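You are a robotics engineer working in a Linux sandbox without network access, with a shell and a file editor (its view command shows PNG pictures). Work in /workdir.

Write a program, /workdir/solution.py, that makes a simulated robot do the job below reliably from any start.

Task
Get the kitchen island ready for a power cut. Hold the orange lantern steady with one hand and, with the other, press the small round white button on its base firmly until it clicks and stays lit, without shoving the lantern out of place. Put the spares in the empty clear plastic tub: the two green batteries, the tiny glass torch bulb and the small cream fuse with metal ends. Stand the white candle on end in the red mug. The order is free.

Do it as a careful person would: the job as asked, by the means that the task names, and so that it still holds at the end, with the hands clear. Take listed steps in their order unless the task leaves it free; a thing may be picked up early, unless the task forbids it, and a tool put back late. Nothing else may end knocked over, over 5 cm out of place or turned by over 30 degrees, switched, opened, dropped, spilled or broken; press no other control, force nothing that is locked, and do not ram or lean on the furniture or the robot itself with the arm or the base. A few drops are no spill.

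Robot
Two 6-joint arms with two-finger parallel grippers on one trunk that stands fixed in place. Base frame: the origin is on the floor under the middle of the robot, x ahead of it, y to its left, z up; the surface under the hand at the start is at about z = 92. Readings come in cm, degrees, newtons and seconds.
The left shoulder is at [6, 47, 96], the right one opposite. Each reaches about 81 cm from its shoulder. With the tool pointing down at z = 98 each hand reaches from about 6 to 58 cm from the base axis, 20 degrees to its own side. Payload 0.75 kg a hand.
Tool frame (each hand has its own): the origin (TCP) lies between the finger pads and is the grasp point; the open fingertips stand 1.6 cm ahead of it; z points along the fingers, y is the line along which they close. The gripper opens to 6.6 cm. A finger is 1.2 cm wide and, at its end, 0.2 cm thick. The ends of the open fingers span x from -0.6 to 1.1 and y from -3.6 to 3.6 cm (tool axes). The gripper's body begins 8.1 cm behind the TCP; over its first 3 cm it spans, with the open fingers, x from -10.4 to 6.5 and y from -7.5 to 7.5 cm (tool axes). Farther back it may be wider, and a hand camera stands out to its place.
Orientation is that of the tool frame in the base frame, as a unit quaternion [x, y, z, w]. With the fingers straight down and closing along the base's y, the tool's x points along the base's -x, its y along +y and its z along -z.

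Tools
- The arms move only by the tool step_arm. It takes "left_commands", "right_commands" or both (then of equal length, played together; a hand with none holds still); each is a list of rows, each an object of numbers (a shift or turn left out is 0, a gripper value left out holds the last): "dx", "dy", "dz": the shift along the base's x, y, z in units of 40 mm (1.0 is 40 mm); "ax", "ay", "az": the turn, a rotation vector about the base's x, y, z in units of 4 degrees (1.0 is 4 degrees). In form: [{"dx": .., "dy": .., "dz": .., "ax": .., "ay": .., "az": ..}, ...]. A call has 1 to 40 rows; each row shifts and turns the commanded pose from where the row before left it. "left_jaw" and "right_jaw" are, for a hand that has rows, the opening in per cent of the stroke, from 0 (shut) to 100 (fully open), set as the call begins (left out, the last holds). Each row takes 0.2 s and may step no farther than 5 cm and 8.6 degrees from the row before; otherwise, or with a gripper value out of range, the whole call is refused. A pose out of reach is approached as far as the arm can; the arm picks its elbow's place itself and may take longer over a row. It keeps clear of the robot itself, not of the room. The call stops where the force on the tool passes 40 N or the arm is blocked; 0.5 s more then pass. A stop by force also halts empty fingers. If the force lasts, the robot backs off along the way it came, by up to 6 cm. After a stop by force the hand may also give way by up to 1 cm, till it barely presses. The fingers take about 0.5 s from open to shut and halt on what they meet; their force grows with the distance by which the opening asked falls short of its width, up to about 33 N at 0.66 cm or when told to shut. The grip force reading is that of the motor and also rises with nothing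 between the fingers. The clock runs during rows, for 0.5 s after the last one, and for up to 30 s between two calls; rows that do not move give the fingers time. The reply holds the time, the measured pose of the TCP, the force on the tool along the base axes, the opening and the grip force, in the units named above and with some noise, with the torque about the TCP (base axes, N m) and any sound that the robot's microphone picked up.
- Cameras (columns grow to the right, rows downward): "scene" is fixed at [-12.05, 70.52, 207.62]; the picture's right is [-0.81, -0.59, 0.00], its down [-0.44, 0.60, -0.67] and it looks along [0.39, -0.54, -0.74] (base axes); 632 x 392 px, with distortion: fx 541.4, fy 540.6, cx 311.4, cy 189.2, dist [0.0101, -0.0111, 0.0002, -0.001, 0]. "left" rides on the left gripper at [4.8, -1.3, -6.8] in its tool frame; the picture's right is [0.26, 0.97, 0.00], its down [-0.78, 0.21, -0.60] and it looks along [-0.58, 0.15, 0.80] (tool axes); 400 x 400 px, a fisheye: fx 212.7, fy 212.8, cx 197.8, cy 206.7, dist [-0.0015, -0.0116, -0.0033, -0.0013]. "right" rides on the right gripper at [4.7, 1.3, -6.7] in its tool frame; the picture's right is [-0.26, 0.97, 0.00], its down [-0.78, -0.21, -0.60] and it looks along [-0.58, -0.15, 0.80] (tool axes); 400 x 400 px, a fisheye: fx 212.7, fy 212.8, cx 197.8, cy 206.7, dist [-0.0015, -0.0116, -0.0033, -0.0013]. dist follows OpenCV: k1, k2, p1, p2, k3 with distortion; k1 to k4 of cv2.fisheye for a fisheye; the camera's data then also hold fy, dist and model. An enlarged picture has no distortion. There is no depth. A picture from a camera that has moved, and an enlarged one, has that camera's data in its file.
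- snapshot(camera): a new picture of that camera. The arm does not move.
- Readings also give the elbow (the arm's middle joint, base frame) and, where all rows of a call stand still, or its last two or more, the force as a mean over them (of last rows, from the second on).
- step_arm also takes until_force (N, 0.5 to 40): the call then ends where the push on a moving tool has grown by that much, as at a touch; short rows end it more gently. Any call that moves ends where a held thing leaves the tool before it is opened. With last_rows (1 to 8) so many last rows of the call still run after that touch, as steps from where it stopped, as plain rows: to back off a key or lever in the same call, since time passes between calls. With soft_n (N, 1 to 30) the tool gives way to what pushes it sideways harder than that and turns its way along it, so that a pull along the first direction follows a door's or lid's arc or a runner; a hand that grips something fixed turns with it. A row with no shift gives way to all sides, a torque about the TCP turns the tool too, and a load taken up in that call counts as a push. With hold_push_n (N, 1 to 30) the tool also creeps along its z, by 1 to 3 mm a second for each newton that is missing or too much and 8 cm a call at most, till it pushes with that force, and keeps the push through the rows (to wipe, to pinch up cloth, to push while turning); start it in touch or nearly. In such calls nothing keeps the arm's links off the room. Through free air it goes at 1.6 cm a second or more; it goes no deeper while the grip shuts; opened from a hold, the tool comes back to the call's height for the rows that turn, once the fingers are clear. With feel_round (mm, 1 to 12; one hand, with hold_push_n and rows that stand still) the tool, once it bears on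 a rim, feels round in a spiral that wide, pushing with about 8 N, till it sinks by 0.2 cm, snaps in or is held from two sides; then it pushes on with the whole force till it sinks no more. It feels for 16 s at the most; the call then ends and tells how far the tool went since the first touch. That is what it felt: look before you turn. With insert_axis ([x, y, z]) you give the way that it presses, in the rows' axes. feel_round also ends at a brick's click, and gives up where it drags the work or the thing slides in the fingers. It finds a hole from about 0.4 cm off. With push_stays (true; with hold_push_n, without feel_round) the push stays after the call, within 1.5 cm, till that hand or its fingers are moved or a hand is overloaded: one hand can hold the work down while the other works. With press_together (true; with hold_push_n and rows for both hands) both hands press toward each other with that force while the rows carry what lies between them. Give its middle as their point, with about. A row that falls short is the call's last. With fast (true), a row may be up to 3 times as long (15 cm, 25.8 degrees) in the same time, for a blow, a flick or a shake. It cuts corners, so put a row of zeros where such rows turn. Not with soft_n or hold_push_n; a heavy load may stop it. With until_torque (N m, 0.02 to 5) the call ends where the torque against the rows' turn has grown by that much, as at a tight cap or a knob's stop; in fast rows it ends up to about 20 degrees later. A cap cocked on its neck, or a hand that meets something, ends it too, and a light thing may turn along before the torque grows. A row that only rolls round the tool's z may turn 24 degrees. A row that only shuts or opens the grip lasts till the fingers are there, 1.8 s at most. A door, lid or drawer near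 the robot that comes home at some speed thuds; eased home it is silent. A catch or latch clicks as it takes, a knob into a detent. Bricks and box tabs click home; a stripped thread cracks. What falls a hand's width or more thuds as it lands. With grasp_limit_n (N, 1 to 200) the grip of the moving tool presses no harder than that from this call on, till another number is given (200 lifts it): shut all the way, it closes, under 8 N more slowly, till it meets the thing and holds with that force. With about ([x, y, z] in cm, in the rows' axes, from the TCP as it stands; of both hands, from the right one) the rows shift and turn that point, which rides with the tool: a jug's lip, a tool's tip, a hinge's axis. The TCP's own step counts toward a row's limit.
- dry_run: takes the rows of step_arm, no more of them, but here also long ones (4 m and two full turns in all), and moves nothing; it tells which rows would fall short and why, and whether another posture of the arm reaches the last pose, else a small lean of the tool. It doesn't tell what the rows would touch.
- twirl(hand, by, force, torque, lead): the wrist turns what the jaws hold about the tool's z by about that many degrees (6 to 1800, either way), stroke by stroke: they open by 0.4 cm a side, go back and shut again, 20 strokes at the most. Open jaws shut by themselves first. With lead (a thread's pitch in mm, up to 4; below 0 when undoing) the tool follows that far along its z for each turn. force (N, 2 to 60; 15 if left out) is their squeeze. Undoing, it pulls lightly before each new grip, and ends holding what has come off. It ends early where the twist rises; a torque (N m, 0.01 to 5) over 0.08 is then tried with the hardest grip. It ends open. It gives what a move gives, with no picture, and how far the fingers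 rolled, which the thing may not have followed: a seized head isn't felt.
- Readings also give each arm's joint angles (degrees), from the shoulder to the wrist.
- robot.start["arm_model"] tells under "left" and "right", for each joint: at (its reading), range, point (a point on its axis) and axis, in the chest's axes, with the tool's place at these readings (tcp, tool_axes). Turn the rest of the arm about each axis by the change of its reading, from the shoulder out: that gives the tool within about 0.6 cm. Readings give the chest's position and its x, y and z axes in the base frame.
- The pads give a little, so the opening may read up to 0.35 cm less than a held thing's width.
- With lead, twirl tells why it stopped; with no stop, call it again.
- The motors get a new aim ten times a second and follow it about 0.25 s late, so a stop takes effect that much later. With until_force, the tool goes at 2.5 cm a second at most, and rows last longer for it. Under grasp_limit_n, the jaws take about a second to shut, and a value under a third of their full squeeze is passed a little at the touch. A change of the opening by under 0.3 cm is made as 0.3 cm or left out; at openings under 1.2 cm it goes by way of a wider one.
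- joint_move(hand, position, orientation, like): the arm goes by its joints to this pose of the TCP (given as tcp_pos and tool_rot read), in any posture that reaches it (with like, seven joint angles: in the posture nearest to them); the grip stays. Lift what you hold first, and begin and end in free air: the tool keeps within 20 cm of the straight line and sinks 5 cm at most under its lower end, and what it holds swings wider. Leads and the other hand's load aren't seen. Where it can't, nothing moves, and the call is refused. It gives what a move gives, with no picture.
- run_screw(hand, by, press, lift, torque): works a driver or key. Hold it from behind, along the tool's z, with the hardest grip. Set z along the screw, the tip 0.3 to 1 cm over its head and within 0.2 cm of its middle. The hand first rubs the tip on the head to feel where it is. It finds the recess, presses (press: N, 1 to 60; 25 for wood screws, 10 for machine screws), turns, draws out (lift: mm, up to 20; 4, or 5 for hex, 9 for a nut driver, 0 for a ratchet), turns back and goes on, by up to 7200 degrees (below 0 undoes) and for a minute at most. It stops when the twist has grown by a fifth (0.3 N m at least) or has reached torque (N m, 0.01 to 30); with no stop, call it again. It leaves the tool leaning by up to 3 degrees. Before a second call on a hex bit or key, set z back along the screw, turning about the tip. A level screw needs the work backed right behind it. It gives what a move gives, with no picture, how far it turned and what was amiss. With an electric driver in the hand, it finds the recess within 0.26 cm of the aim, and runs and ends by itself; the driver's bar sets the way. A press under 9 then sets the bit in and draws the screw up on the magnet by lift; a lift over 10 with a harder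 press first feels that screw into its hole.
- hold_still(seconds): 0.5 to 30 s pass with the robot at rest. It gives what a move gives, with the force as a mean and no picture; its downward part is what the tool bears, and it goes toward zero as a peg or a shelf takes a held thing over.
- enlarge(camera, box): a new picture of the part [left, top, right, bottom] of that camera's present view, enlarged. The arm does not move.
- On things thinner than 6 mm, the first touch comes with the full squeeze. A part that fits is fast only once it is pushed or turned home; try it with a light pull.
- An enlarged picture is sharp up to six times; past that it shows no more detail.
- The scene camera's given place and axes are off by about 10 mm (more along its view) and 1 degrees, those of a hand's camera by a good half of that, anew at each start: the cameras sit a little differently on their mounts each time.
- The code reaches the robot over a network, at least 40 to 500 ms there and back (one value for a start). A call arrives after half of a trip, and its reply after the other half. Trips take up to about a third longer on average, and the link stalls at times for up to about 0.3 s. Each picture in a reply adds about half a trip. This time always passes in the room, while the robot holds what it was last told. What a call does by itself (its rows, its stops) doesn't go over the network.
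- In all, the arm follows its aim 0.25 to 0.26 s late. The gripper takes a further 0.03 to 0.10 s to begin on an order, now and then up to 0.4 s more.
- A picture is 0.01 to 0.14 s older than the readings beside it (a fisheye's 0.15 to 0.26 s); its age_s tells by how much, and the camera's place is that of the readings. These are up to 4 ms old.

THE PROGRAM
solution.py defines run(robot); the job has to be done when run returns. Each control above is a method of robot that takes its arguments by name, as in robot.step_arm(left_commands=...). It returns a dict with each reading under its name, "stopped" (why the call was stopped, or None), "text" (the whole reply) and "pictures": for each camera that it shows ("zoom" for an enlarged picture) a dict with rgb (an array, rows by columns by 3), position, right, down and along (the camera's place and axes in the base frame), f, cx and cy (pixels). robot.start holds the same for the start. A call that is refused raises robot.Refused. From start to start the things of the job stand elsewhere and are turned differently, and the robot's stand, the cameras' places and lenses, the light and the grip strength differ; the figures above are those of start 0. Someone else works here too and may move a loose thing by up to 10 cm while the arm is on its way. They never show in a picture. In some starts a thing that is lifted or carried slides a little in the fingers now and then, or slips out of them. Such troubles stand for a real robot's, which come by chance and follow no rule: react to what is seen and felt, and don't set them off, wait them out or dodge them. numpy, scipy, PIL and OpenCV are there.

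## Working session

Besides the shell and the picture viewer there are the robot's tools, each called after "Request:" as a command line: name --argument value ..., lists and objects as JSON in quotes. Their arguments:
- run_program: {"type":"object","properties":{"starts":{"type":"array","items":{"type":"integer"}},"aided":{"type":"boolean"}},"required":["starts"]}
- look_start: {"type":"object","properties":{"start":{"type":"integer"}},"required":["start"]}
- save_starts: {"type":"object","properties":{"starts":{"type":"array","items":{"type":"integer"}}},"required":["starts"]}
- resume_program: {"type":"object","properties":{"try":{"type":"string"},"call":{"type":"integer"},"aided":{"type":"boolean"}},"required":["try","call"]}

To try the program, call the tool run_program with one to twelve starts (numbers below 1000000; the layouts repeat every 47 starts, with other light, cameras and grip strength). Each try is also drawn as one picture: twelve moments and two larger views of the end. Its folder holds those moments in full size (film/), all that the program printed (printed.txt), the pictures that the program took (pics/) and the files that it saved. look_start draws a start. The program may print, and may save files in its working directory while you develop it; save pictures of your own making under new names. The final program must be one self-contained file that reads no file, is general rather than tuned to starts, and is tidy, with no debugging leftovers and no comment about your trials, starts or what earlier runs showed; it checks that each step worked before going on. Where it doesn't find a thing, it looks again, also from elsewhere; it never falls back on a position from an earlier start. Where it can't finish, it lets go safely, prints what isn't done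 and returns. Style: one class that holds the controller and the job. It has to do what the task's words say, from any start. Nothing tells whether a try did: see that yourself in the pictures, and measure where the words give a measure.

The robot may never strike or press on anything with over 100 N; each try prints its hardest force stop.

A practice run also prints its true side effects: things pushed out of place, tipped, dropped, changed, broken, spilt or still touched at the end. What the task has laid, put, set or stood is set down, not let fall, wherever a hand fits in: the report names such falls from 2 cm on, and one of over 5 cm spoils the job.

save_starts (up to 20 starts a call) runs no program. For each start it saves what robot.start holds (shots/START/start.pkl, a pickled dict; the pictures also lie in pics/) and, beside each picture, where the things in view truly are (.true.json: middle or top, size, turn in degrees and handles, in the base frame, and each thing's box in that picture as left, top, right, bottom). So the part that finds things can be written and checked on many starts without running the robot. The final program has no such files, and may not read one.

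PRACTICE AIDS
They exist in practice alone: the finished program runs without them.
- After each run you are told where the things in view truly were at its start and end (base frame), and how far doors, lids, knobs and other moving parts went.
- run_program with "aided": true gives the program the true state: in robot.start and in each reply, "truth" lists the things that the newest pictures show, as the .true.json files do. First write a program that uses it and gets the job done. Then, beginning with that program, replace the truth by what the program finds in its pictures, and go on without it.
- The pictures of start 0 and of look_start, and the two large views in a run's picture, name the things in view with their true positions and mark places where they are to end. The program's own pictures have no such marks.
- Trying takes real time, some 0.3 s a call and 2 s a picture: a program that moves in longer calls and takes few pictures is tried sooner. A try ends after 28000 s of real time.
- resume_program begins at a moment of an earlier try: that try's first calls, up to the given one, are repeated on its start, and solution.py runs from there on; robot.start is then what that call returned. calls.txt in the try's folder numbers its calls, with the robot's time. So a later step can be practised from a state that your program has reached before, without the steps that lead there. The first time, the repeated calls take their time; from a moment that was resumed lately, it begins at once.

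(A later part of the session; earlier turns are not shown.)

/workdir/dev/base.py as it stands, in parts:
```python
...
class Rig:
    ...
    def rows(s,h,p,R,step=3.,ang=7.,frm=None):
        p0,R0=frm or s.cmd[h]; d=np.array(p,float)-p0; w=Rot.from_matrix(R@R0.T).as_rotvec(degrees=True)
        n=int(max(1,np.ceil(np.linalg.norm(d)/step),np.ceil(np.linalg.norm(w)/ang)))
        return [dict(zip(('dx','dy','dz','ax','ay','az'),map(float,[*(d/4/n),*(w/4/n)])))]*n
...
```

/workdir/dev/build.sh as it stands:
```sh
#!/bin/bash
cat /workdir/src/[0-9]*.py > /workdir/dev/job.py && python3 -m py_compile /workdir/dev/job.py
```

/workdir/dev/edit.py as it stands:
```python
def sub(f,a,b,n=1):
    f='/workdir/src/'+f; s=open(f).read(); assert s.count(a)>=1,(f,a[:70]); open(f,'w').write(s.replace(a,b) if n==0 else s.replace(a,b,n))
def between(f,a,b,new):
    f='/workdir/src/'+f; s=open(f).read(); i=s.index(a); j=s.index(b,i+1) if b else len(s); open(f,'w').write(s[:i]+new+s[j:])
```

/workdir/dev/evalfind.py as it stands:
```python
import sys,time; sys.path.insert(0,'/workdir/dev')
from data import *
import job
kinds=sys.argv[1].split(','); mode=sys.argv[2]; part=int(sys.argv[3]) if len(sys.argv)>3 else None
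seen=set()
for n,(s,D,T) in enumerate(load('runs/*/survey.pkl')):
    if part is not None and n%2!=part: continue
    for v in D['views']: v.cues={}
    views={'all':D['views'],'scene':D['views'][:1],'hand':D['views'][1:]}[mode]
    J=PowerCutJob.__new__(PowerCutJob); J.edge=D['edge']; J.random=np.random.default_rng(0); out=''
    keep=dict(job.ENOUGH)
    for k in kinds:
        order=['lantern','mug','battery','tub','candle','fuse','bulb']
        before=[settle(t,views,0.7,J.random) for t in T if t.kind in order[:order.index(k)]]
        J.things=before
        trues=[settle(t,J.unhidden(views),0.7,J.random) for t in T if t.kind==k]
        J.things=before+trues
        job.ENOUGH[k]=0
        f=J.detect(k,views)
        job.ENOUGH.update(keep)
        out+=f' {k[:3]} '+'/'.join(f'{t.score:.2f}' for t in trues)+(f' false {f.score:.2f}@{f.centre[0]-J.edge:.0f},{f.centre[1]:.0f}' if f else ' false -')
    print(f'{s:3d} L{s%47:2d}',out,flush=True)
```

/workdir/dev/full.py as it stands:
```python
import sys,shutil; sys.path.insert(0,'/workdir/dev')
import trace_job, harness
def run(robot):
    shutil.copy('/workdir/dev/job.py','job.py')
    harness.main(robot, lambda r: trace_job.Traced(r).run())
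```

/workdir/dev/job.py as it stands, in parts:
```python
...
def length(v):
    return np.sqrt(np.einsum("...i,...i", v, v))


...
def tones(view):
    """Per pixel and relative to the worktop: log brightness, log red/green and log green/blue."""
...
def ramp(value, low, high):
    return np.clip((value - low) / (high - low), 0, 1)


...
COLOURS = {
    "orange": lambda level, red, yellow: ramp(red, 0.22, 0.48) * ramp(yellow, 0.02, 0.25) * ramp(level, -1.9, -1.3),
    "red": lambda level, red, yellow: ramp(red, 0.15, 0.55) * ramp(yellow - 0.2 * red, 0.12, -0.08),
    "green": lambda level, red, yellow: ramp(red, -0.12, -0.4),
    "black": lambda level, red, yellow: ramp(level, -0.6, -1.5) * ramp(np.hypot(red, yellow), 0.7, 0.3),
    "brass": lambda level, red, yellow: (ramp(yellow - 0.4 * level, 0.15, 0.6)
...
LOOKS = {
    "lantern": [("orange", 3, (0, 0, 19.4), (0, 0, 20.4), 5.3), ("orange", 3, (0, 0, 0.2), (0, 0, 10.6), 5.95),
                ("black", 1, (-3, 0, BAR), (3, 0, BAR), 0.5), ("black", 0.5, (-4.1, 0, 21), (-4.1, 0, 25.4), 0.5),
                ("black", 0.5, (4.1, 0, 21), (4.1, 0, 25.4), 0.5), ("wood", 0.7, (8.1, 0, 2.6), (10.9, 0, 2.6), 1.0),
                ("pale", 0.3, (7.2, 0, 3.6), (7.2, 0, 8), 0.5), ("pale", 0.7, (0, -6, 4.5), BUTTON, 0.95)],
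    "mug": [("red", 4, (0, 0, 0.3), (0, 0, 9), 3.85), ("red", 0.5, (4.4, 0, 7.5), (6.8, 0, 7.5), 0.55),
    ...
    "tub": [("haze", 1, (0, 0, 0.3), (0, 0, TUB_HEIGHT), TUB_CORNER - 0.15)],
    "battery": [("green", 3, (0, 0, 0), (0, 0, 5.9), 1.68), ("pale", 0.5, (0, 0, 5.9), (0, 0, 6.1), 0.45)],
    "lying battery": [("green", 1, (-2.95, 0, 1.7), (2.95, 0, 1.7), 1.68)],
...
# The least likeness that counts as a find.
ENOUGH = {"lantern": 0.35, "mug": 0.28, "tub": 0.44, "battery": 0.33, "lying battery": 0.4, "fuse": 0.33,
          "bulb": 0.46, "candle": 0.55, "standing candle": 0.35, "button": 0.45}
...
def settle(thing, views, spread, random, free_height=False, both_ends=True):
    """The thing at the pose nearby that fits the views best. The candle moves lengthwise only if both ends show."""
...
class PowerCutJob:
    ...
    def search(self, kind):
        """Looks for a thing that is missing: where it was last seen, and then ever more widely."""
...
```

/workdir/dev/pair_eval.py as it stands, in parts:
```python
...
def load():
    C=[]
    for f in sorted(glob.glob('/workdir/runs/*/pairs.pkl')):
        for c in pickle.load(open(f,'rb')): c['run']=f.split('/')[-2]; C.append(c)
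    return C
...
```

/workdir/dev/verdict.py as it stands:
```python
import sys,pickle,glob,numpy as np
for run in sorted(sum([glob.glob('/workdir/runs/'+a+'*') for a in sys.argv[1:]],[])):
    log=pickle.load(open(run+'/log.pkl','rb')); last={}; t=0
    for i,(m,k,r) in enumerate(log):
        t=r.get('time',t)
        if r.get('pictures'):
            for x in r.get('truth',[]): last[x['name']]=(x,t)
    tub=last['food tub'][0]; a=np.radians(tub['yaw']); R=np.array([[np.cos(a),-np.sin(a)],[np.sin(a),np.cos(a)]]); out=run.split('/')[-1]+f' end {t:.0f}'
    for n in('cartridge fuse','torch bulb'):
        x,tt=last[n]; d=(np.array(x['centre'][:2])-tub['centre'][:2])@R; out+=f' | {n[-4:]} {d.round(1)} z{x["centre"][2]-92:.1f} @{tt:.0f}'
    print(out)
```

```bash
cd /workdir; cat > dev/batt_eval2.py <<'E'
import sys,pickle,glob; sys.path.insert(0,'/workdir/dev')
import job; from job import *
np.set_printoptions(suppress=True,linewidth=200,precision=2)
cases=[c for f in sorted(glob.glob('/tmp/batt_*.pkl')) for c in pickle.load(open(f,'rb'))]
G=COLOURS['green']; L=LOOKS['battery']
variants={'now':(G,L),
 'pip+':(G,L+[("white",0.4,(0,0,5.9),(0,0,6.1),0.45)]),
 'pip instead':(G,L[:1]+[("white",0.5,(0,0,5.9),(0,0,6.1),0.45)]),
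 'mid':(lambda l,r,y:ramp(r,-.08,-.33)*ramp(y,-.25,-.1),L),
 'soft':(lambda l,r,y:ramp(r,-.05,-.3)*ramp(y,-.25,-.1),L)}
res={}
for n,(g,l) in variants.items():
    COLOURS['green']=g; LOOKS['battery']=l; rows=[]
    for run,vs,t,T in cases:
        for v in vs: v.cues={'tones':tones(v)}
        f=settle(t,vs,0.7,np.random.default_rng(0)); T=np.array(T); tr=T[length(T-t.centre).argmin()]
        rows.append([*(f.centre-tr)[:2],f.score,length((tr-t.centre)[:2])])
    res[n]=np.array(rows)
ok=res['now'][:,3]<2
print(len(cases))
for n,a in res.items():
    e=length(a[ok,:2]); print(n,'err',np.percentile(e,[50,80,95,100]),'score',np.percentile(a[ok,2],[0,5,20,50]),'absent',a[~ok,2])
E
time python3 dev/batt_eval2.py
```

```text
55
now err [0.43 0.84 1.28 1.49] score [0.24 0.31 0.41 0.55] absent [0.79 0.   0.02]
pip+ err [0.38 0.81 1.29 1.5 ] score [0.28 0.33 0.47 0.55] absent [0.12 0.02 0.01]
pip instead err [0.38 0.8  1.29 1.5 ] score [0.34 0.39 0.55 0.63] absent [0.15 0.03 0.  ]
mid err [0.41 0.78 1.23 1.46] score [0.33 0.39 0.51 0.63] absent [0.16 0.   0.02]
soft err [0.41 0.78 1.22 1.43] score [0.4  0.46 0.57 0.66] absent [0.86 0.   0.02]
real	0m6.382s
user	0m6.163s
sys	0m0.271s
```

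```bash
cd /workdir; ls runs/*/survey.pkl | wc -l; sed -e 's/^kinds=/import os\nif os.environ.get("V"): LOOKS=job.LOOKS; LOOKS["battery"]=LOOKS["battery"][:1]+[("white",0.5,(0,0,5.9),(0,0,6.1),0.45)]\nkinds=/' dev/evalfind.py > dev/evalfind2.py; (timeout 550 python3 dev/evalfind2.py battery all 0 > /tmp/e0.txt &  V=1 timeout 550 python3 dev/evalfind2.py battery all 0 > /tmp/e1.txt; wait); paste /tmp/e0.txt /tmp/e1.txt | head -70
```

```text
180
  2 L 2  bat 0.57/0.55 false -	  2 L 2  bat 0.66/0.62 false -
 10 L10  bat 0.52/0.54 false 0.08@32,24	 10 L10  bat 0.59/0.66 false 0.12@7,-6
 15 L15  bat 0.46/0.44 false 0.11@-1,53	 15 L15  bat 0.61/0.59 false 0.09@6,-19
 28 L28  bat 0.44/0.37 false -	 28 L28  bat 0.58/0.52 false -
  5 L 5  bat 0.62/0.51 false -	  5 L 5  bat 0.75/0.61 false 0.11@3,43
  0 L 0  bat 0.51/0.48 false -	  0 L 0  bat 0.60/0.62 false 0.09@30,18
  1 L 1  bat 0.52/0.42 false -	  1 L 1  bat 0.64/0.57 false -
 33 L33  bat 0.38/0.55 false -	 33 L33  bat 0.50/0.65 false -
  0 L 0  bat 0.51/0.48 false -	  0 L 0  bat 0.59/0.62 false 0.08@30,18
 14 L14  bat 0.49/0.54 false -	 14 L14  bat 0.58/0.66 false -
  1 L 1  bat 0.52/0.43 false -	  1 L 1  bat 0.65/0.57 false -
 14 L14  bat 0.49/0.53 false -	 14 L14  bat 0.57/0.64 false -
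  1 L 1  bat 0.52/0.43 false -	  1 L 1  bat 0.64/0.57 false -
  6 L 6  bat 0.51/0.51 false -	  6 L 6  bat 0.65/0.61 false 0.12@15,-5
 12 L12  bat 0.49/0.47 false 0.33@28,-54	 12 L12  bat 0.58/0.57 false 0.33@28,-54
 26 L26  bat 0.50/0.60 false -	 26 L26  bat 0.63/0.70 false 0.11@2,-55
 31 L31  bat 0.42/0.47 false -	 31 L31  bat 0.56/0.58 false 0.08@31,34
 10 L10  bat 0.60/0.52 false -	 10 L10  bat 0.70/0.63 false 0.11@30,-3
 29 L29  bat 0.37/0.56 false -	 29 L29  bat 0.48/0.60 false 0.09@30,18
 14 L14  bat 0.44/0.54 false -	 14 L14  bat 0.56/0.64 false 0.08@1,-46
 17 L17  bat 0.46/0.49 false 0.07@31,20	 17 L17  bat 0.56/0.61 false 0.10@33,2
 49 L 2  bat 0.51/0.56 false -	 49 L 2  bat 0.61/0.65 false 0.07@29,11
 55 L 8  bat 0.54/0.43 false -	 55 L 8  bat 0.63/0.55 false -
105 L11  bat 0.63/0.57 false -	105 L11  bat 0.76/0.68 false -
113 L19  bat 0.54/0.46 false -	113 L19  bat 0.56/0.59 false 0.08@28,6
116 L22  bat 0.50/0.51 false -	116 L22  bat 0.58/0.59 false -
121 L27  bat 0.52/0.47 false -	121 L27  bat 0.62/0.53 false 0.12@9,-20
 97 L 3  bat 0.62/0.41 false -	 97 L 3  bat 0.69/0.51 false 0.12@32,20
113 L19  bat 0.54/0.51 false -	113 L19  bat 0.56/0.62 false 0.07@28,8
151 L10  bat 0.54/0.46 false -	151 L10  bat 0.65/0.58 false 0.11@29,7
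165 L24  bat 0.57/0.50 false -	165 L24  bat 0.70/0.60 false 0.11@32,-47
173 L32  bat 0.59/0.60 false -	173 L32  bat 0.71/0.72 false 0.08@30,16
189 L 1  bat 0.50/0.39 false -	189 L 1  bat 0.62/0.53 false -
191 L 3  bat 0.57/0.46 false -	191 L 3  bat 0.64/0.52 false 0.10@1,19
193 L 5  bat 0.54/0.42 false -	193 L 5  bat 0.66/0.54 false -
195 L 7  bat 0.61/0.55 false 0.10@-1,-61	195 L 7  bat 0.73/0.68 false 0.10@30,12
197 L 9  bat 0.62/0.56 false -	197 L 9  bat 0.71/0.60 false -
202 L14  bat 0.50/0.47 false -	202 L14  bat 0.61/0.58 false 0.10@32,4
196 L 8  bat 0.60/0.53 false -	196 L 8  bat 0.66/0.64 false 0.10@32,20
198 L10  bat 0.56/0.56 false -	198 L10  bat 0.67/0.66 false 0.12@2,-61
201 L13  bat 0.55/0.74 false -	201 L13  bat 0.65/0.85 false 0.09@32,19
203 L15  bat 0.48/0.56 false -	203 L15  bat 0.61/0.64 false 0.10@30,13
205 L17  bat 0.51/0.54 false 0.08@7,-18	205 L17  bat 0.62/0.65 false 0.09@6,-30
207 L19  bat 0.54/0.42 false -	207 L19  bat 0.64/0.50 false -
209 L21  bat 0.55/0.57 false 0.09@32,25	209 L21  bat 0.68/0.70 false 0.09@32,25
211 L23  bat 0.54/0.56 false -	211 L23  bat 0.65/0.65 false 0.09@30,16
213 L25  bat 0.51/0.45 false -	213 L25  bat 0.63/0.57 false 0.11@32,9
215 L27  bat 0.49/0.34 false -	215 L27  bat 0.62/0.47 false 0.09@3,-38
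217 L29  bat 0.33/0.50 false -	217 L29  bat 0.44/0.57 false -
219 L31  bat 0.46/0.37 false -	219 L31  bat 0.58/0.51 false 0.09@27,59
221 L33  bat 0.43/0.57 false -	221 L33  bat 0.56/0.66 false -
236 L 1  bat 0.49/0.42 false -	236 L 1  bat 0.59/0.56 false -
238 L 3  bat 0.50/0.38 false -	238 L 3  bat 0.59/0.49 false 0.11@14,-25
240 L 5  bat 0.46/0.53 false -	240 L 5  bat 0.60/0.63 false 0.12@-0,-47
242 L 7  bat 0.58/0.53 false -	242 L 7  bat 0.72/0.56 false -
244 L 9  bat 0.61/0.58 false -	244 L 9  bat 0.72/0.62 false 0.08@32,19
 35 L35  bat  false 0.55@17,46	 35 L35  bat  false 0.68@17,46
 39 L39  bat  false 0.54@9,35	 39 L39  bat  false 0.64@9,35
1001 L14  bat 0.45/0.46 false -	1001 L14  bat 0.57/0.57 false 0.13@32,3
8008 L18  bat 0.47/0.48 false -	8008 L18  bat 0.60/0.56 false 0.11@30,5
300 L18  bat 0.62/0.58 false -	300 L18  bat 0.74/0.66 false 0.10@30,7
302 L20  bat 0.42/0.32 false 0.09@-1,43	302 L20  bat 0.53/0.46 false -
304 L22  bat 0.54/0.43 false -	304 L22  bat 0.66/0.54 false 0.10@16,6
306 L24  bat 0.52/0.48 false -	306 L24  bat 0.65/0.58 false 0.11@32,-1
308 L26  bat 0.51/0.50 false -	308 L26  bat 0.65/0.61 false 0.13@33,4
302 L20  bat 0.45/0.37 false 0.09@-1,43	302 L20  bat 0.56/0.51 false -
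308 L26  bat 0.51/0.50 false -	308 L26  bat 0.65/0.61 false 0.11@32,-44
311 L29  bat 0.36/0.53 false -	311 L29  bat 0.47/0.59 false -
302 L20  bat 0.42/0.32 false 0.09@-1,43	302 L20  bat 0.53/0.46 false -
311 L29  bat 0.39/0.55 false -	311 L29  bat 0.48/0.61 false -
```

```bash
cd /workdir; (timeout 550 python3 dev/evalfind2.py battery scene 1 > /tmp/e0.txt &  V=1 timeout 550 python3 dev/evalfind2.py battery scene 1 > /tmp/e1.txt; wait); python3 - <<'E'
import re,numpy as np
for f in ('/tmp/e0.txt','/tmp/e1.txt'):
    t,fa=[],[]
    for l in open(f):
        m=re.search(r'bat ([\d.]+)/([\d.]+) false (\S+)',l)
        if m:
            t+=[float(m[1]),float(m[2])]
            if m[3]!='-': fa.append((float(m[3].split('@')[0]),l[:8]))
    print(len(t),np.percentile(t,[0,2,5,10,50]).round(2),sorted(fa)[-6:])
E
```

```text
160 [0.29 0.32 0.34 0.37 0.57] [(0.09, '208 L20 '), (0.1, '210 L22 '), (0.1, '214 L26 '), (0.1, '310 L28 '), (0.11, '188 L 0 '), (0.11, '237 L 2 ')]
160 [0.42 0.46 0.49 0.51 0.65] [(0.14, '312 L30 '), (0.14, '331 L 2 '), (0.14, '333 L 4 '), (0.14, '333 L 4 '), (0.14, '335 L 6 '), (0.15, '337 L 8 ')]
```

```bash
cd /workdir; PYTHONPATH=dev python3 - <<'E'
from edit import sub
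sub('35_find.py','("pale", 0.5, (0, 0, 5.9), (0, 0, 6.1), 0.45)','("white", 0.5, (0, 0, 5.9), (0, 0, 6.1), 0.45)')
sub('35_find.py','"battery": 0.33,','"battery": 0.35,')
E
bash dev/build.sh; awk 'length>120' dev/job.py | wc -l; cp dev/full.py solution.py
```

```text
0
```

Request:
run_program --starts '[328,331,340,341,342,343,344,345,346,347,348,349]' --aided true

```text
start 328: the program ran to its end; ended at 609 s after 365 calls; force stops 0; side effects: none; picture: runs/049_start328/film.png
truly, at the start (base frame, cm): wind-up lantern middle [52.3, -8.0, 105.4], turned 43.0 degrees; lantern switch middle [56.6, -12.7, 96.5], slid to -0.0 (shut 0.0, open 0.4); torch battery middle [44.2, 38.2, 95.0], turned -8.0 degrees; food tub middle [52.3, 9.5, 95.5], turned 2.0 degrees; torch battery middle [53.7, 39.9, 95.0], turned 18.0 degrees; torch bulb middle [50.9, 22.2, 92.6], turned -52.0 degrees; cartridge fuse middle [39.8, 8.3, 92.7], turned -8.0 degrees; household candle middle [40.3, -27.1, 93.0], turned -179.0 degrees; red mug middle [56.3, -34.4, 96.5], turned 163.0 degrees; sugar cane stick middle [64.2, 53.0, 93.4], turned -176.0 degrees; juice glass middle [67.0, 35.0, 96.8], turned 90.0 degrees; sugar cane stick middle [67.8, 53.0, 93.4], turned -4.0 degrees
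truly, at the end (base frame, cm): wind-up lantern middle [52.4, -8.4, 105.4], turned 43.0 degrees; lantern switch middle [56.7, -13.1, 96.5], slid to -0.0 (shut 0.0, open 0.4); torch battery middle [50.8, 9.6, 95.4], turned -7.0 degrees; food tub middle [52.2, 10.3, 95.5], turned 4.0 degrees; torch battery middle [50.0, 13.4, 95.4], turned -91.0 degrees; torch bulb middle [52.2, 7.2, 93.0], turned -57.0 degrees; cartridge fuse middle [54.6, 9.3, 93.1], turned 23.0 degrees; household candle middle [59.0, -35.6, 100.6], turned -131.0 degrees; red mug middle [56.3, -34.4, 96.5], turned 163.0 degrees
truly, parts that move: lantern switch slides from 0 (shut) to 4 (open) mm: -0 at the start, -0 to 4 on the way, -0 at the end; lantern crank turns from 0 (shut) to 360 (open) degrees: 0 at the start, -0.1 to 0 on the way, -0 at the end; island gadget cupboard right drawer slides from 0 (shut) to 300 (open) mm: 0 at the start, 0 to 0 on the way, 0 at the end; island gadget cupboard left drawer slides from 0 (shut) to 300 (open) mm: 0 at the start, 0 to 0 on the way, 0 at the end; island bowl cupboard right drawer slides from 0 (shut) to 300 (open) mm: 0 at the start, 0 to 0 on the way, 0 at the end

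start 331: the program ran to its end; ended at 667 s after 344 calls; force stops 0; side effects: none; picture: runs/049_start331/film.png
truly, at the start (base frame, cm): wind-up lantern middle [48.9, -12.1, 105.4], turned 57.0 degrees; lantern switch middle [54.2, -15.5, 96.5], slid to -0.0 (shut 0.0, open 0.4); torch battery middle [37.4, 9.3, 95.0], turned 55.0 degrees; food tub middle [51.9, 11.5, 95.5], turned -15.0 degrees; torch battery middle [46.3, 26.6, 95.0], turned 151.0 degrees; torch bulb middle [32.5, 3.8, 92.6], turned 120.0 degrees; cartridge fuse middle [35.8, 25.5, 92.7], turned 93.0 degrees; household candle middle [36.0, -22.0, 93.0], turned 180.0 degrees; red mug middle [43.0, -38.3, 96.5], turned -28.0 degrees; sugar cane stick middle [59.2, 48.0, 93.4], turned -176.0 degrees; sugar cane stick middle [62.8, 48.0, 93.4], turned -4.0 degrees; juice glass middle [62.0, 30.0, 96.8], turned 90.0 degrees; juice glass middle [62.0, -28.0, 96.8], turned 90.0 degrees; sugar cane stick middle [66.8, 48.0, 93.4], turned -4.0 degrees; fried plantain piece middle [67.6, -48.4, 93.9], turned 90.0 degrees; fried plantain piece middle [67.6, -43.6, 93.9], turned 90.0 degrees
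truly, at the end (base frame, cm): wind-up lantern middle [48.5, -12.7, 105.4], turned 58.0 degrees; lantern switch middle [53.9, -16.1, 96.5], slid to -0.0 (shut 0.0, open 0.4); torch battery middle [48.8, 10.7, 95.4], turned 53.0 degrees; food tub middle [51.2, 11.6, 95.5], turned -16.0 degrees; torch battery middle [53.0, 9.5, 95.4], turned 88.0 degrees; household candle middle [41.4, -37.7, 100.6], turned -142.0 degrees; red mug middle [43.0, -38.3, 96.5], turned -28.0 degrees; sugar cane stick middle [59.2, 48.0, 93.4], turned -176.0 degrees
truly, parts that move: lantern switch slides from 0 (shut) to 4 (open) mm: -0 at the start, -0 to 4 on the way, -0 at the end; island gadget cupboard right drawer slides from 0 (shut) to 300 (open) mm: 0 at the start, 0 to 0 on the way, 0 at the end; cane mill crank turns from 0 (shut) to 360 (open) degrees: -0 at the start, -0 to -0 on the way, -0 at the end; lantern crank turns from 0 (shut) to 360 (open) degrees: 0 at the start, 0 to 0 on the way, 0 at the end; island gadget cupboard left drawer slides from 0 (shut) to 300 (open) mm: 0 at the start, 0 to 0 on the way, 0 at the end; island bowl cupboard right drawer slides from 0 (shut) to 300 (open) mm: 0 at the start, 0 to 0 on the way, 0 at the end

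start 340: the program ran to its end; ended at 444 s after 283 calls; force stops 0; side effects: none; picture: runs/049_start340/film.png
truly, at the start (base frame, cm): wind-up lantern middle [55.1, -4.6, 105.4], turned -174.0 degrees; lantern switch middle [54.4, 1.7, 96.5], slid to -0.0 (shut 0.0, open 0.4); torch battery middle [39.6, 40.2, 95.0], turned 127.0 degrees; food tub middle [57.6, 27.0, 95.5], turned -3.0 degrees; torch battery middle [48.9, 49.4, 95.0], turned -168.0 degrees; torch bulb middle [47.4, 8.7, 92.6], turned -69.0 degrees; cartridge fuse middle [46.5, 27.9, 92.7], turned 27.0 degrees; household candle middle [40.2, -9.3, 93.0], turned -12.0 degrees; red mug middle [54.4, -29.3, 96.5], turned 108.0 degrees; lantern crank middle [46.3, -5.6, 95.5], turned to 0.0 degrees (shut 0.0, open 360.0); island gadget cupboard right drawer middle [51.8, -46.6, 76.8], slid to 0.0 (shut 0.0, open 30.0)
truly, at the end (base frame, cm): wind-up lantern middle [56.7, -4.2, 105.4], turned -176.0 degrees; lantern switch middle [56.2, 2.2, 96.5], slid to -0.0 (shut 0.0, open 0.4); torch battery middle [57.0, 23.4, 95.4], turned -2.0 degrees; food tub middle [57.4, 26.7, 95.5], turned -4.0 degrees; torch battery middle [54.3, 27.6, 95.4], turned -121.0 degrees; torch bulb middle [60.5, 29.4, 93.0], turned 4.0 degrees; cartridge fuse middle [58.7, 26.4, 93.1], turned -163.0 degrees; household candle middle [54.9, -31.1, 100.6], turned -8.0 degrees; red mug middle [54.4, -29.3, 96.5], turned 109.0 degrees
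truly, parts that move: lantern switch slides from 0 (shut) to 4 (open) mm: -0 at the start, -0 to 4 on the way, -0 at the end; lantern crank turns from 0 (shut) to 360 (open) degrees: 0 at the start, 0 to 0.2 on the way, 0.1 at the end; island gadget cupboard right drawer slides from 0 (shut) to 300 (open) mm: 0 at the start, 0 to 0 on the way, 0 at the end; island gadget cupboard left drawer slides from 0 (shut) to 300 (open) mm: 0 at the start, 0 to 0 on the way, 0 at the end; island bowl cupboard right drawer slides from 0 (shut) to 300 (open) mm: 0 at the start, 0 to 0 on the way, 0 at the end

start 341: the program ran to its end; ended at 562 s after 322 calls; force stops 0; side effects: none; picture: runs/049_start341/film.png
truly, at the start (base frame, cm): wind-up lantern middle [48.6, -18.8, 105.4], turned 138.0 degrees; lantern switch middle [52.8, -14.1, 96.5], slid to -0.0 (shut 0.0, open 0.4); torch battery middle [43.4, 16.7, 95.0], turned 179.0 degrees; food tub middle [51.3, -1.9, 95.5], turned -9.0 degrees; torch battery middle [52.6, 15.9, 95.0], turned 98.0 degrees; torch bulb middle [36.4, -10.3, 92.6], turned -85.0 degrees; cartridge fuse middle [36.8, 1.6, 92.7], turned -67.0 degrees; household candle middle [37.0, -35.3, 93.0], turned 130.0 degrees; red mug middle [37.9, -50.5, 96.5], turned 77.0 degrees; lantern crank middle [42.0, -12.9, 95.5], turned to 0.0 degrees (shut 0.0, open 360.0); sugar cane stick middle [59.2, 38.0, 93.4], turned -176.0 degrees; sugar cane stick middle [62.8, 38.0, 93.4], turned -4.0 degrees; juice glass middle [63.0, -15.0, 96.8], turned 90.0 degrees; juice glass middle [65.0, 60.0, 96.8], turned 90.0 degrees; juice glass middle [62.0, -38.0, 96.8], turned 90.0 degrees
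truly, at the end (base frame, cm): wind-up lantern middle [48.2, -19.0, 105.4], turned 138.0 degrees; lantern switch middle [52.5, -14.3, 96.5], slid to -0.0 (shut 0.0, open 0.4); torch battery middle [49.4, -3.5, 95.4], turned 117.0 degrees; food tub middle [51.1, -2.4, 95.5], turned -7.0 degrees; torch battery middle [53.3, -5.8, 95.4], turned 42.0 degrees; torch bulb middle [54.6, -2.0, 93.0], turned -70.0 degrees; cartridge fuse middle [52.9, -0.3, 93.1], turned 111.0 degrees; household candle middle [38.0, -53.4, 100.6], turned -158.0 degrees; red mug middle [37.9, -50.5, 96.5], turned 77.0 degrees; sugar cane stick middle [59.2, 38.0, 93.4], turned -176.0 degrees; juice glass middle [62.0, -38.0, 96.8], turned 90.0 degrees; lantern crank middle [41.6, -13.1, 95.5], turned to 0.0 degrees (shut 0.0, open 360.0)
truly, parts that move: lantern switch slides from 0 (shut) to 4 (open) mm: -0 at the start, -0 to 4 on the way, -0 at the end; lantern crank turns from 0 (shut) to 360 (open) degrees: 0 at the start, 0 to 0 on the way, 0 at the end; island bowl cupboard left drawer slides from 0 (shut) to 300 (open) mm: 0 at the start, 0 to 0 on the way, 0 at the end; cane mill crank turns from 0 (shut) to 360 (open) degrees: -0 at the start, -0 to -0 on the way, -0 at the end; island bowl cupboard right drawer slides from 0 (shut) to 300 (open) mm: 0 at the start, 0 to 0 on the way, 0 at the end; island gadget cupboard left drawer slides from 0 (shut) to 300 (open) mm: 0 at the start, 0 to 0 on the way, 0 at the end; island gadget cupboard right drawer slides from 0 (shut) to 300 (open) mm: 0 at the start, 0 to 0 on the way, 0 at the end

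start 342: the program ran to its end; ended at 398 s after 255 calls; force stops 0; side effects: none; picture: runs/049_start342/film.png
truly, at the start (base frame, cm): wind-up lantern middle [49.5, -10.9, 105.4], turned -70.0 degrees; lantern switch middle [43.5, -13.0, 96.5], slid to -0.0 (shut 0.0, open 0.4); torch battery middle [37.6, 32.5, 95.0], turned -79.0 degrees; food tub middle [51.7, 20.5, 95.5], turned -87.0 degrees; torch battery middle [42.8, 38.4, 95.0], turned -156.0 degrees; torch bulb middle [34.9, 4.7, 92.6], turned 41.0 degrees; cartridge fuse middle [33.2, 24.8, 92.7], turned 88.0 degrees; household candle middle [33.9, -15.1, 93.0], turned -14.0 degrees; red mug middle [41.0, -34.0, 96.5], turned -57.0 degrees; lantern crank middle [52.5, -19.3, 95.5], turned to 0.0 degrees (shut 0.0, open 360.0); island gadget cupboard right drawer middle [46.8, -51.7, 76.8], slid to 0.0 (shut 0.0, open 30.0); fried plantain piece middle [67.6, -38.4, 93.9], turned 90.0 degrees
truly, at the end (base frame, cm): wind-up lantern middle [49.6, -10.8, 105.4], turned -69.0 degrees; lantern switch middle [43.6, -13.1, 96.5], slid to -0.0 (shut 0.0, open 0.4); torch battery middle [54.6, 22.2, 95.4], turned 146.0 degrees; food tub middle [51.8, 20.4, 95.5], turned -87.0 degrees; torch battery middle [49.9, 20.7, 95.4], turned 109.0 degrees; household candle middle [39.0, -31.3, 100.6], turned -138.0 degrees; red mug middle [41.0, -34.0, 96.5], turned -57.0 degrees; sugar cane stick middle [59.2, 58.0, 93.4], turned -176.0 degrees; juice glass middle [62.0, 40.0, 96.8], turned 90.0 degrees
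truly, parts that move: lantern switch slides from 0 (shut) to 4 (open) mm: -0 at the start, -0 to 4 on the way, -0 at the end; lantern crank turns from 0 (shut) to 360 (open) degrees: 0 at the start, 0 to 0 on the way, -0 at the end; island gadget cupboard right drawer slides from 0 (shut) to 300 (open) mm: 0 at the start, 0 to 0 on the way, 0 at the end; island gadget cupboard left drawer slides from 0 (shut) to 300 (open) mm: 0 at the start, 0 to 0 on the way, 0 at the end

start 343: the program ran to its end; ended at 571 s after 315 calls; force stops 0; side effects: none; picture: runs/049_start343/film.png
truly, at the start (base frame, cm): wind-up lantern middle [58.0, -26.7, 105.4], turned 176.0 degrees; lantern switch middle [58.5, -20.4, 96.5], slid to -0.0 (shut 0.0, open 0.4); torch battery middle [49.9, 19.1, 95.0], turned 27.0 degrees; food tub middle [46.5, -9.9, 95.5], turned -105.0 degrees; torch battery middle [46.4, 26.1, 95.0], turned -146.0 degrees; torch bulb middle [38.8, 0.4, 92.6], turned 2.0 degrees; cartridge fuse middle [44.9, 10.8, 92.7], turned -89.0 degrees; household candle middle [35.1, -44.7, 93.0], turned 150.0 degrees; red mug middle [51.9, -56.6, 96.5], turned -94.0 degrees; sugar cane stick middle [59.2, 38.0, 93.4], turned -176.0 degrees; sugar cane stick middle [62.8, 38.0, 93.4], turned -4.0 degrees; juice glass middle [65.0, 60.0, 96.8], turned 90.0 degrees; island bowl cupboard left drawer middle [46.8, 51.7, 76.8], slid to 0.0 (shut 0.0, open 30.0); sugar cane stick middle [66.8, 38.0, 93.4], turned -4.0 degrees
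truly, at the end (base frame, cm): wind-up lantern middle [58.6, -27.0, 105.4], turned 175.0 degrees; lantern switch middle [59.1, -20.6, 96.5], slid to -0.0 (shut 0.0, open 0.4); torch battery middle [43.9, -8.8, 95.4], turned -47.0 degrees; food tub middle [46.7, -10.4, 95.5], turned -104.0 degrees; torch battery middle [42.7, -12.2, 95.4], turned -169.0 degrees; torch bulb middle [49.9, -8.5, 93.0], turned -66.0 degrees; cartridge fuse middle [49.4, -10.0, 93.1], turned -74.0 degrees; household candle middle [50.8, -53.5, 100.0], turned -157.0 degrees; red mug middle [51.9, -56.6, 96.5], turned -94.0 degrees; lantern crank middle [49.7, -26.2, 95.5], turned to 0.0 degrees (shut 0.0, open 360.0)
truly, parts that move: lantern switch slides from 0 (shut) to 4 (open) mm: -0 at the start, -0 to 4 on the way, -0 at the end; island bowl cupboard left drawer slides from 0 (shut) to 300 (open) mm: 0 at the start, 0 to 0 on the way, 0 at the end; lantern crank turns from 0 (shut) to 360 (open) degrees: 0 at the start, 0 to 0.1 on the way, 0 at the end; cane mill crank turns from 0 (shut) to 360 (open) degrees: -0 at the start, -0 to -0 on the way, -0 at the end; island bowl cupboard right drawer slides from 0 (shut) to 300 (open) mm: 0 at the start, 0 to 0 on the way, 0 at the end; island gadget cupboard left drawer slides from 0 (shut) to 300 (open) mm: 0 at the start, 0 to 0 on the way, 0 at the end; island gadget cupboard right drawer slides from 0 (shut) to 300 (open) mm: 0 at the start, 0 to 0 on the way, 0 at the end; kitchen scale tare button slides from 0 (shut) to 2 (open) mm: -0 at the start, -0 to -0 on the way, -0 at the end

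start 344: the program ran to its end; ended at 1040 s after 576 calls; force stops 0; side effects: none; picture: runs/049_start344/film.png
truly, at the start (base frame, cm): wind-up lantern middle [52.7, -5.7, 105.4], turned -114.0 degrees; torch battery middle [67.7, 26.6, 95.0], turned 74.0 degrees; food tub middle [64.8, 16.3, 95.5], turned -100.0 degrees; torch battery middle [59.2, 41.0, 95.0], turned -150.0 degrees; torch bulb middle [53.9, 8.5, 92.6], turned -176.0 degrees; cartridge fuse middle [49.2, 31.3, 92.7], turned 22.0 degrees; household candle middle [51.7, -23.7, 93.0], turned -178.0 degrees; red mug middle [64.2, -35.3, 96.5], turned -133.0 degrees; lantern crank middle [49.1, -13.9, 95.5], turned to 0.0 degrees (shut 0.0, open 360.0)
truly, at the end (base frame, cm): wind-up lantern middle [52.7, -5.7, 105.4], turned -114.0 degrees; lantern switch middle [46.9, -3.2, 96.5], slid to -0.0 (shut 0.0, open 0.4); torch battery middle [61.9, 16.2, 95.4], turned -18.0 degrees; food tub middle [64.2, 15.2, 95.5], turned -93.0 degrees; torch battery middle [65.9, 16.6, 95.4], turned 163.0 degrees; cartridge fuse middle [66.1, 12.9, 93.1], turned 69.0 degrees; household candle middle [65.5, -34.0, 100.6], turned -148.0 degrees; red mug middle [64.2, -35.3, 96.5], turned -133.0 degrees
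truly, parts that move: lantern crank turns from 0 (shut) to 360 (open) degrees: 0 at the start, 0 to 0 on the way, 0 at the end; lantern switch slides from 0 (shut) to 4 (open) mm: -0 at the start, -0 to -0 on the way, -0 at the end; island bowl cupboard right drawer slides from 0 (shut) to 300 (open) mm: 0 at the start, 0 to 0 on the way, 0 at the end; island gadget cupboard right drawer slides from 0 (shut) to 300 (open) mm: 0 at the start, 0 to 0 on the way, 0 at the end; island gadget cupboard left drawer slides from 0 (shut) to 300 (open) mm: 0 at the start, 0 to 0 on the way, 0 at the end; kitchen scale tare button slides from 0 (shut) to 2 (open) mm: -0 at the start, -0 to -0 on the way, -0 at the end

start 345: the program ran to its end; ended at 518 s after 295 calls; force stops 0; side effects: none; picture: runs/049_start345/film.png
truly, at the start (base frame, cm): wind-up lantern middle [53.0, -19.8, 105.4], turned 109.0 degrees; lantern switch middle [59.0, -17.7, 96.5], slid to -0.0 (shut 0.0, open 0.4); torch battery middle [39.4, 24.9, 95.0], turned 71.0 degrees; food tub middle [57.6, 6.1, 95.5], turned 88.0 degrees; torch battery middle [48.1, 11.6, 95.0], turned 90.0 degrees; torch bulb middle [46.9, -8.8, 92.6], turned -136.0 degrees; cartridge fuse middle [46.1, 2.2, 92.7], turned -55.0 degrees; household candle middle [37.9, -23.4, 93.0], turned 176.0 degrees; red mug middle [54.1, -37.4, 96.5], turned -177.0 degrees; lantern crank middle [50.2, -11.4, 95.5], turned to 0.0 degrees (shut 0.0, open 360.0); sugar cane stick middle [64.2, 43.0, 93.4], turned -175.0 degrees
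truly, at the end (base frame, cm): wind-up lantern middle [52.6, -19.7, 105.4], turned 109.0 degrees; lantern switch middle [58.6, -17.7, 96.5], slid to -0.0 (shut 0.0, open 0.4); torch battery middle [58.4, 4.8, 95.4], turned 136.0 degrees; food tub middle [57.5, 6.1, 95.5], turned 88.0 degrees; torch battery middle [55.8, 7.5, 95.4], turned 103.0 degrees; torch bulb middle [57.5, 2.3, 93.0], turned -147.0 degrees; cartridge fuse middle [60.1, 7.2, 93.1], turned -97.0 degrees; household candle middle [56.4, -37.6, 100.6], turned 146.0 degrees; red mug middle [54.1, -37.4, 96.5], turned -177.0 degrees
truly, parts that move: lantern switch slides from 0 (shut) to 4 (open) mm: -0 at the start, -0 to 4 on the way, -0 at the end; lantern crank turns from 0 (shut) to 360 (open) degrees: 0 at the start, 0 to 0 on the way, 0 at the end; island bowl cupboard left drawer slides from 0 (shut) to 300 (open) mm: 0 at the start, 0 to 0 on the way, 0 at the end; cane mill crank turns from 0 (shut) to 360 (open) degrees: -0 at the start, -0 to -0 on the way, -0 at the end; island bowl cupboard right drawer slides from 0 (shut) to 300 (open) mm: 0 at the start, 0 to 0 on the way, 0 at the end; island gadget cupboard left drawer slides from 0 (shut) to 300 (open) mm: 0 at the start, 0 to 0 on the way, 0 at the end

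start 346: the program ran to its end; ended at 612 s after 300 calls; force stops 0; side effects: none; picture: runs/049_start346/film.png
truly, at the start (base frame, cm): wind-up lantern middle [46.1, -19.3, 105.4], turned 122.0 degrees; lantern switch middle [51.5, -15.9, 96.5], slid to -0.0 (shut 0.0, open 0.4); torch battery middle [43.9, 20.1, 95.0], turned 172.0 degrees; food tub middle [52.7, 1.4, 95.5], turned 90.0 degrees; torch battery middle [36.5, 14.6, 95.0], turned -147.0 degrees; torch bulb middle [32.3, -2.2, 92.6], turned -68.0 degrees; cartridge fuse middle [39.5, 4.1, 92.7], turned -174.0 degrees; household candle middle [39.0, -39.7, 93.0], turned -178.0 degrees; red mug middle [51.2, -38.1, 96.5], turned 111.0 degrees; lantern crank middle [41.4, -11.7, 95.5], turned to 0.0 degrees (shut 0.0, open 360.0); sugar cane stick middle [59.2, 38.0, 93.4], turned -175.0 degrees; juice glass middle [63.0, -15.0, 96.8], turned 90.0 degrees; sugar cane stick middle [62.8, 38.0, 93.4], turned -4.0 degrees; juice glass middle [65.0, 60.0, 96.8], turned 90.0 degrees; juice glass middle [62.0, -38.0, 96.8], turned 90.0 degrees
truly, at the end (base frame, cm): wind-up lantern middle [45.5, -19.2, 105.4], turned 122.0 degrees; lantern switch middle [50.8, -15.8, 96.5], slid to -0.0 (shut 0.0, open 0.4); torch battery middle [49.7, 2.7, 95.4], turned 171.0 degrees; food tub middle [52.6, 1.2, 95.5], turned 90.0 degrees; torch battery middle [55.2, 3.0, 95.4], turned -159.0 degrees; cartridge fuse middle [51.9, -1.7, 93.1], turned -117.0 degrees; household candle middle [51.9, -39.2, 100.6], turned -128.0 degrees; red mug middle [51.2, -38.1, 96.5], turned 111.0 degrees; sugar cane stick middle [59.2, 38.0, 93.4], turned -175.0 degrees; juice glass middle [62.0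, -38.0, 96.8], turned 90.0 degrees
truly, parts that move: lantern switch slides from 0 (shut) to 4 (open) mm: -0 at the start, -0 to 4 on the way, -0 at the end; lantern crank turns from 0 (shut) to 360 (open) degrees: 0 at the start, -0.1 to 0 on the way, -0.1 at the end; island bowl cupboard left drawer slides from 0 (shut) to 300 (open) mm: 0 at the start, 0 to 0 on the way, 0 at the end; cane mill crank turns from 0 (shut) to 360 (open) degrees: -0 at the start, -0 to -0 on the way, -0 at the end; island bowl cupboard right drawer slides from 0 (shut) to 300 (open) mm: 0 at the start, 0 to 0 on the way, 0 at the end

start 347: the program ran to its end; ended at 460 s after 258 calls; force stops 0; side effects: none; picture: runs/049_start347/film.png
truly, at the start (base frame, cm): wind-up lantern middle [55.2, -17.1, 105.4], turned -110.0 degrees; lantern switch middle [49.2, -14.9, 96.5], slid to -0.0 (shut 0.0, open 0.4); torch battery middle [43.8, 28.9, 95.0], turned 62.0 degrees; food tub middle [56.5, 10.2, 95.5], turned -80.0 degrees; torch battery middle [48.6, 21.5, 95.0], turned -150.0 degrees; torch bulb middle [37.6, -7.4, 92.6], turned 53.0 degrees; cartridge fuse middle [37.1, 20.6, 92.7], turned -131.0 degrees; household candle middle [50.9, -32.8, 93.1], turned -75.0 degrees; red mug middle [52.8, -46.4, 96.5], turned 40.0 degrees; sugar cane stick middle [64.2, 43.0, 93.4], turned -175.0 degrees
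truly, at the end (base frame, cm): wind-up lantern middle [55.2, -17.1, 105.4], turned -110.0 degrees; lantern switch middle [49.3, -14.9, 96.5], slid to -0.0 (shut 0.0, open 0.4); torch battery middle [58.0, 7.9, 95.4], turned 6.0 degrees; food tub middle [56.6, 9.9, 95.5], turned -82.0 degrees; torch battery middle [54.7, 10.9, 95.4], turned -134.0 degrees; cartridge fuse middle [59.5, 10.7, 93.1], turned -154.0 degrees; household candle middle [51.8, -48.4, 100.6], turned 9.0 degrees; red mug middle [52.8, -46.4, 96.5], turned 40.0 degrees; lantern crank middle [52.1, -25.4, 95.5], turned to 0.1 degrees (shut 0.0, open 360.0)
truly, parts that move: lantern switch slides from 0 (shut) to 4 (open) mm: -0 at the start, -0 to 4 on the way, -0 at the end; lantern crank turns from 0 (shut) to 360 (open) degrees: 0.1 at the start, 0.1 to 0.1 on the way, 0.1 at the end; island bowl cupboard left drawer slides from 0 (shut) to 300 (open) mm: 0 at the start, 0 to 0 on the way, 0 at the end; cane mill crank turns from 0 (shut) to 360 (open) degrees: -0 at the start, -0 to -0 on the way, -0 at the end; island bowl cupboard right drawer slides from 0 (shut) to 300 (open) mm: 0 at the start, 0 to 0 on the way, 0 at the end; island gadget cupboard left drawer slides from 0 (shut) to 300 (open) mm: 0 at the start, 0 to 0 on the way, 0 at the end; island gadget cupboard right drawer slides from 0 (shut) to 300 (open) mm: 0 at the start, 0 to 0 on the way, 0 at the end; citrus press lever turns from 0 (shut) to 80 (open) degrees: -0 at the start, -0 to -0 on the way, -0 at the end

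start 348: the program ran to its end; ended at 730 s after 379 calls; force stops 0; side effects: none; picture: runs/049_start348/film.png
truly, at the start (base frame, cm): wind-up lantern middle [54.1, -10.4, 105.4], turned 58.0 degrees; lantern switch middle [59.5, -13.8, 96.5], slid to -0.0 (shut 0.0, open 0.4); torch battery middle [48.1, 27.5, 95.0], turned -143.0 degrees; food tub middle [53.7, 7.3, 95.5], turned 81.0 degrees; torch battery middle [57.8, 18.6, 95.0], turned 18.0 degrees; torch bulb middle [43.3, -11.4, 92.6], turned 27.0 degrees; cartridge fuse middle [44.7, 10.3, 92.7], turned -177.0 degrees; household candle middle [37.9, -33.0, 93.0], turned 176.0 degrees; red mug middle [54.9, -26.8, 96.5], turned -103.0 degrees; lantern crank middle [58.8, -2.8, 95.5], turned to 0.0 degrees (shut 0.0, open 360.0); sugar cane stick middle [64.2, 43.0, 93.4], turned -176.0 degrees
truly, at the end (base frame, cm): wind-up lantern middle [53.6, -10.4, 105.4], turned 59.0 degrees; lantern switch middle [59.0, -13.7, 96.5], slid to -0.0 (shut 0.0, open 0.4); torch battery middle [55.9, 8.5, 95.4], turned -169.0 degrees; food tub middle [53.3, 8.0, 95.5], turned 80.0 degrees; torch battery middle [50.5, 10.4, 95.4], turned 19.0 degrees; cartridge fuse middle [53.6, 6.2, 93.1], turned -119.0 degrees; household candle middle [55.3, -25.2, 100.6], turned -98.0 degrees; red mug middle [54.9, -26.8, 96.5], turned -103.0 degrees
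truly, parts that move: lantern switch slides from 0 (shut) to 4 (open) mm: -0 at the start, -0 to 4 on the way, -0 at the end; lantern crank turns from 0 (shut) to 360 (open) degrees: 0 at the start, 0 to 0.2 on the way, 0.2 at the end; island bowl cupboard left drawer slides from 0 (shut) to 300 (open) mm: 0 at the start, 0 to 0 on the way, 0 at the end; cane mill crank turns from 0 (shut) to 360 (open) degrees: -0 at the start, -0 to -0 on the way, -0 at the end; island bowl cupboard right drawer slides from 0 (shut) to 300 (open) mm: 0 at the start, 0 to 0 on the way, 0 at the end; island gadget cupboard left drawer slides from 0 (shut) to 300 (open) mm: 0 at the start, 0 to 0 on the way, 0 at the end; island gadget cupboard right drawer slides from 0 (shut) to 300 (open) mm: 0 at the start, 0 to 0 on the way, 0 at the end; citrus press lever turns from 0 (shut) to 80 (open) degrees: -0 at the start, -0 to -0 on the way, -0 at the end

start 349: the program ran to its end; ended at 465 s after 252 calls; force stops 0; side effects: none; picture: runs/049_start349/film.png
truly, at the start (base frame, cm): wind-up lantern middle [56.8, 4.1, 105.4], turned -120.0 degrees; lantern switch middle [51.3, 7.2, 96.5], slid to -0.0 (shut 0.0, open 0.4); torch battery middle [53.2, 35.9, 95.0], turned -124.0 degrees; food tub middle [59.0, 24.0, 95.5], turned -6.0 degrees; torch battery middle [56.3, 44.5, 95.0], turned 59.0 degrees; torch bulb middle [41.6, 7.2, 92.6], turned -114.0 degrees; cartridge fuse middle [42.4, 27.7, 92.7], turned -94.0 degrees; household candle middle [43.4, -15.8, 93.0], turned 162.0 degrees; red mug middle [58.6, -19.6, 96.5], turned -45.0 degrees; lantern crank middle [52.4, -3.6, 95.5], turned to 0.0 degrees (shut 0.0, open 360.0)
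truly, at the end (base frame, cm): wind-up lantern middle [57.0, 3.9, 105.4], turned -122.0 degrees; lantern switch middle [51.6, 7.2, 96.5], slid to -0.0 (shut 0.0, open 0.4); torch battery middle [59.8, 22.3, 95.4], turned -120.0 degrees; food tub middle [59.0, 23.8, 95.5], turned -6.0 degrees; torch battery middle [56.5, 24.3, 95.4], turned 19.0 degrees; torch bulb middle [59.3, 19.3, 93.0], turned 85.0 degrees; cartridge fuse middle [61.3, 25.3, 93.1], turned -89.0 degrees; household candle middle [57.7, -18.9, 100.6], turned -102.0 degrees; red mug middle [58.6, -19.6, 96.5], turned -45.0 degrees
truly, parts that move: lantern switch slides from 0 (shut) to 4 (open) mm: -0 at the start, -0 to 3.7 on the way, -0 at the end; lantern crank turns from 0 (shut) to 360 (open) degrees: 0 at the start, 0 to 0 on the way, -0 at the end; island bowl cupboard right drawer slides from 0 (shut) to 300 (open) mm: 0 at the start, 0 to 0 on the way, 0 at the end; island gadget cupboard right drawer slides from 0 (shut) to 300 (open) mm: 0 at the start, 0 to 0 on the way, 0 at the end; island gadget cupboard left drawer slides from 0 (shut) to 300 (open) mm: 0 at the start, 0 to 0 on the way, 0 at the end
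```

```bash
cd /workdir; cp dev/final_v1.py solution.py; for d in runs/049_*; do echo "== $d"; grep -h -E "Setback|done" $d/printed.txt | head -30; done; ls runs/049_start344
```

```text
== runs/049_start328
== runs/049_start331
== runs/049_start340
== runs/049_start341
== runs/049_start342
== runs/049_start343
== runs/049_start344
== runs/049_start345
== runs/049_start346
== runs/049_start347
== runs/049_start348
== runs/049_start349
calls.txt
film
film.png
job.py
log.pkl
log.txt
pics
printed.txt
solution.py
survey.pkl
```

```bash
cd /workdir; python3 dev/verdict.py 049 2>&1 | tail -30; cat dev/press.py | head -40
```

```text
049_start328 end 609 | fuse [ 2.3 -1.2] z1.1 @609 | bulb [-0.2 -3.1] z1.0 @609
049_start331 end 666 | fuse [ 1.3 -4.4] z1.1 @534 | bulb [2.3 1.1] z1.0 @534
049_start340 end 444 | fuse [ 1.3 -0.2] z1.1 @444 | bulb [2.9 2.9] z1.0 @444
049_start341 end 562 | fuse [1.5 2.3] z1.1 @562 | bulb [3.4 0.8] z1.0 @562
049_start342 end 398 | fuse [2.4 1.7] z1.1 @338 | bulb [ 2.6 -2.4] z1.0 @338
049_start343 end 570 | fuse [-1.   2.5] z1.1 @570 | bulb [-2.6  2.6] z1.0 @465
049_start344 end 1040 | fuse [2.2 2. ] z1.1 @1040 | bulb [-1.4  4.4] z1.0 @209
049_start345 end 518 | fuse [ 1.2 -2.6] z1.1 @518 | bulb [-3.8 -0.1] z1.0 @518
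049_start346 end 611 | fuse [-2.9  0.7] z1.1 @611 | bulb [-0.8 -0.7] z1.0 @502
049_start347 end 460 | fuse [-0.4  3. ] z1.1 @460 | bulb [4.5 2.7] z1.0 @298
049_start348 end 729 | fuse [-1.7 -0.6] z1.1 @729 | bulb [-4.3  3. ] z1.0 @538
049_start349 end 464 | fuse [2.1 1.7] z1.1 @464 | bulb [ 0.8 -4.4] z1.0 @464
import sys,re,glob
for run in sorted(sum([glob.glob('/workdir/runs/'+a+'*') for a in sys.argv[1:]],[])):
    out=[];pos=[]
    for l in open(run+'/log.txt').read().splitlines():
        m=re.search(r'push \[(.*?)\] F \[(.*?)\] heard (\S+)(.*)',l)
        if m:
            sw=re.findall(r'([-\d.e]+)\]$',m.group(4).strip())
            if sw: out.append(sw[0]+('*' if m.group(3)!='None' else ''))
        if ' push [' in l or 'find_button' in l:
            p=re.findall(r'\(\[([-\d.]+), ([-\d.]+), ([-\d.]+)\], ([-\d.]+), (\S+?)\)',l)
            if p: pos.append([float(x) for x in p[0]])
    d=max([((p[0]-pos[0][0])**2+(p[1]-pos[0][1])**2)**.5 for p in pos] or [0]); tilt=max([p[4] for p in pos] or [0])
    print(run.split('/')[-1][4:],' '.join(out),f'| moved {d:.1f} tilt {tilt}')
```

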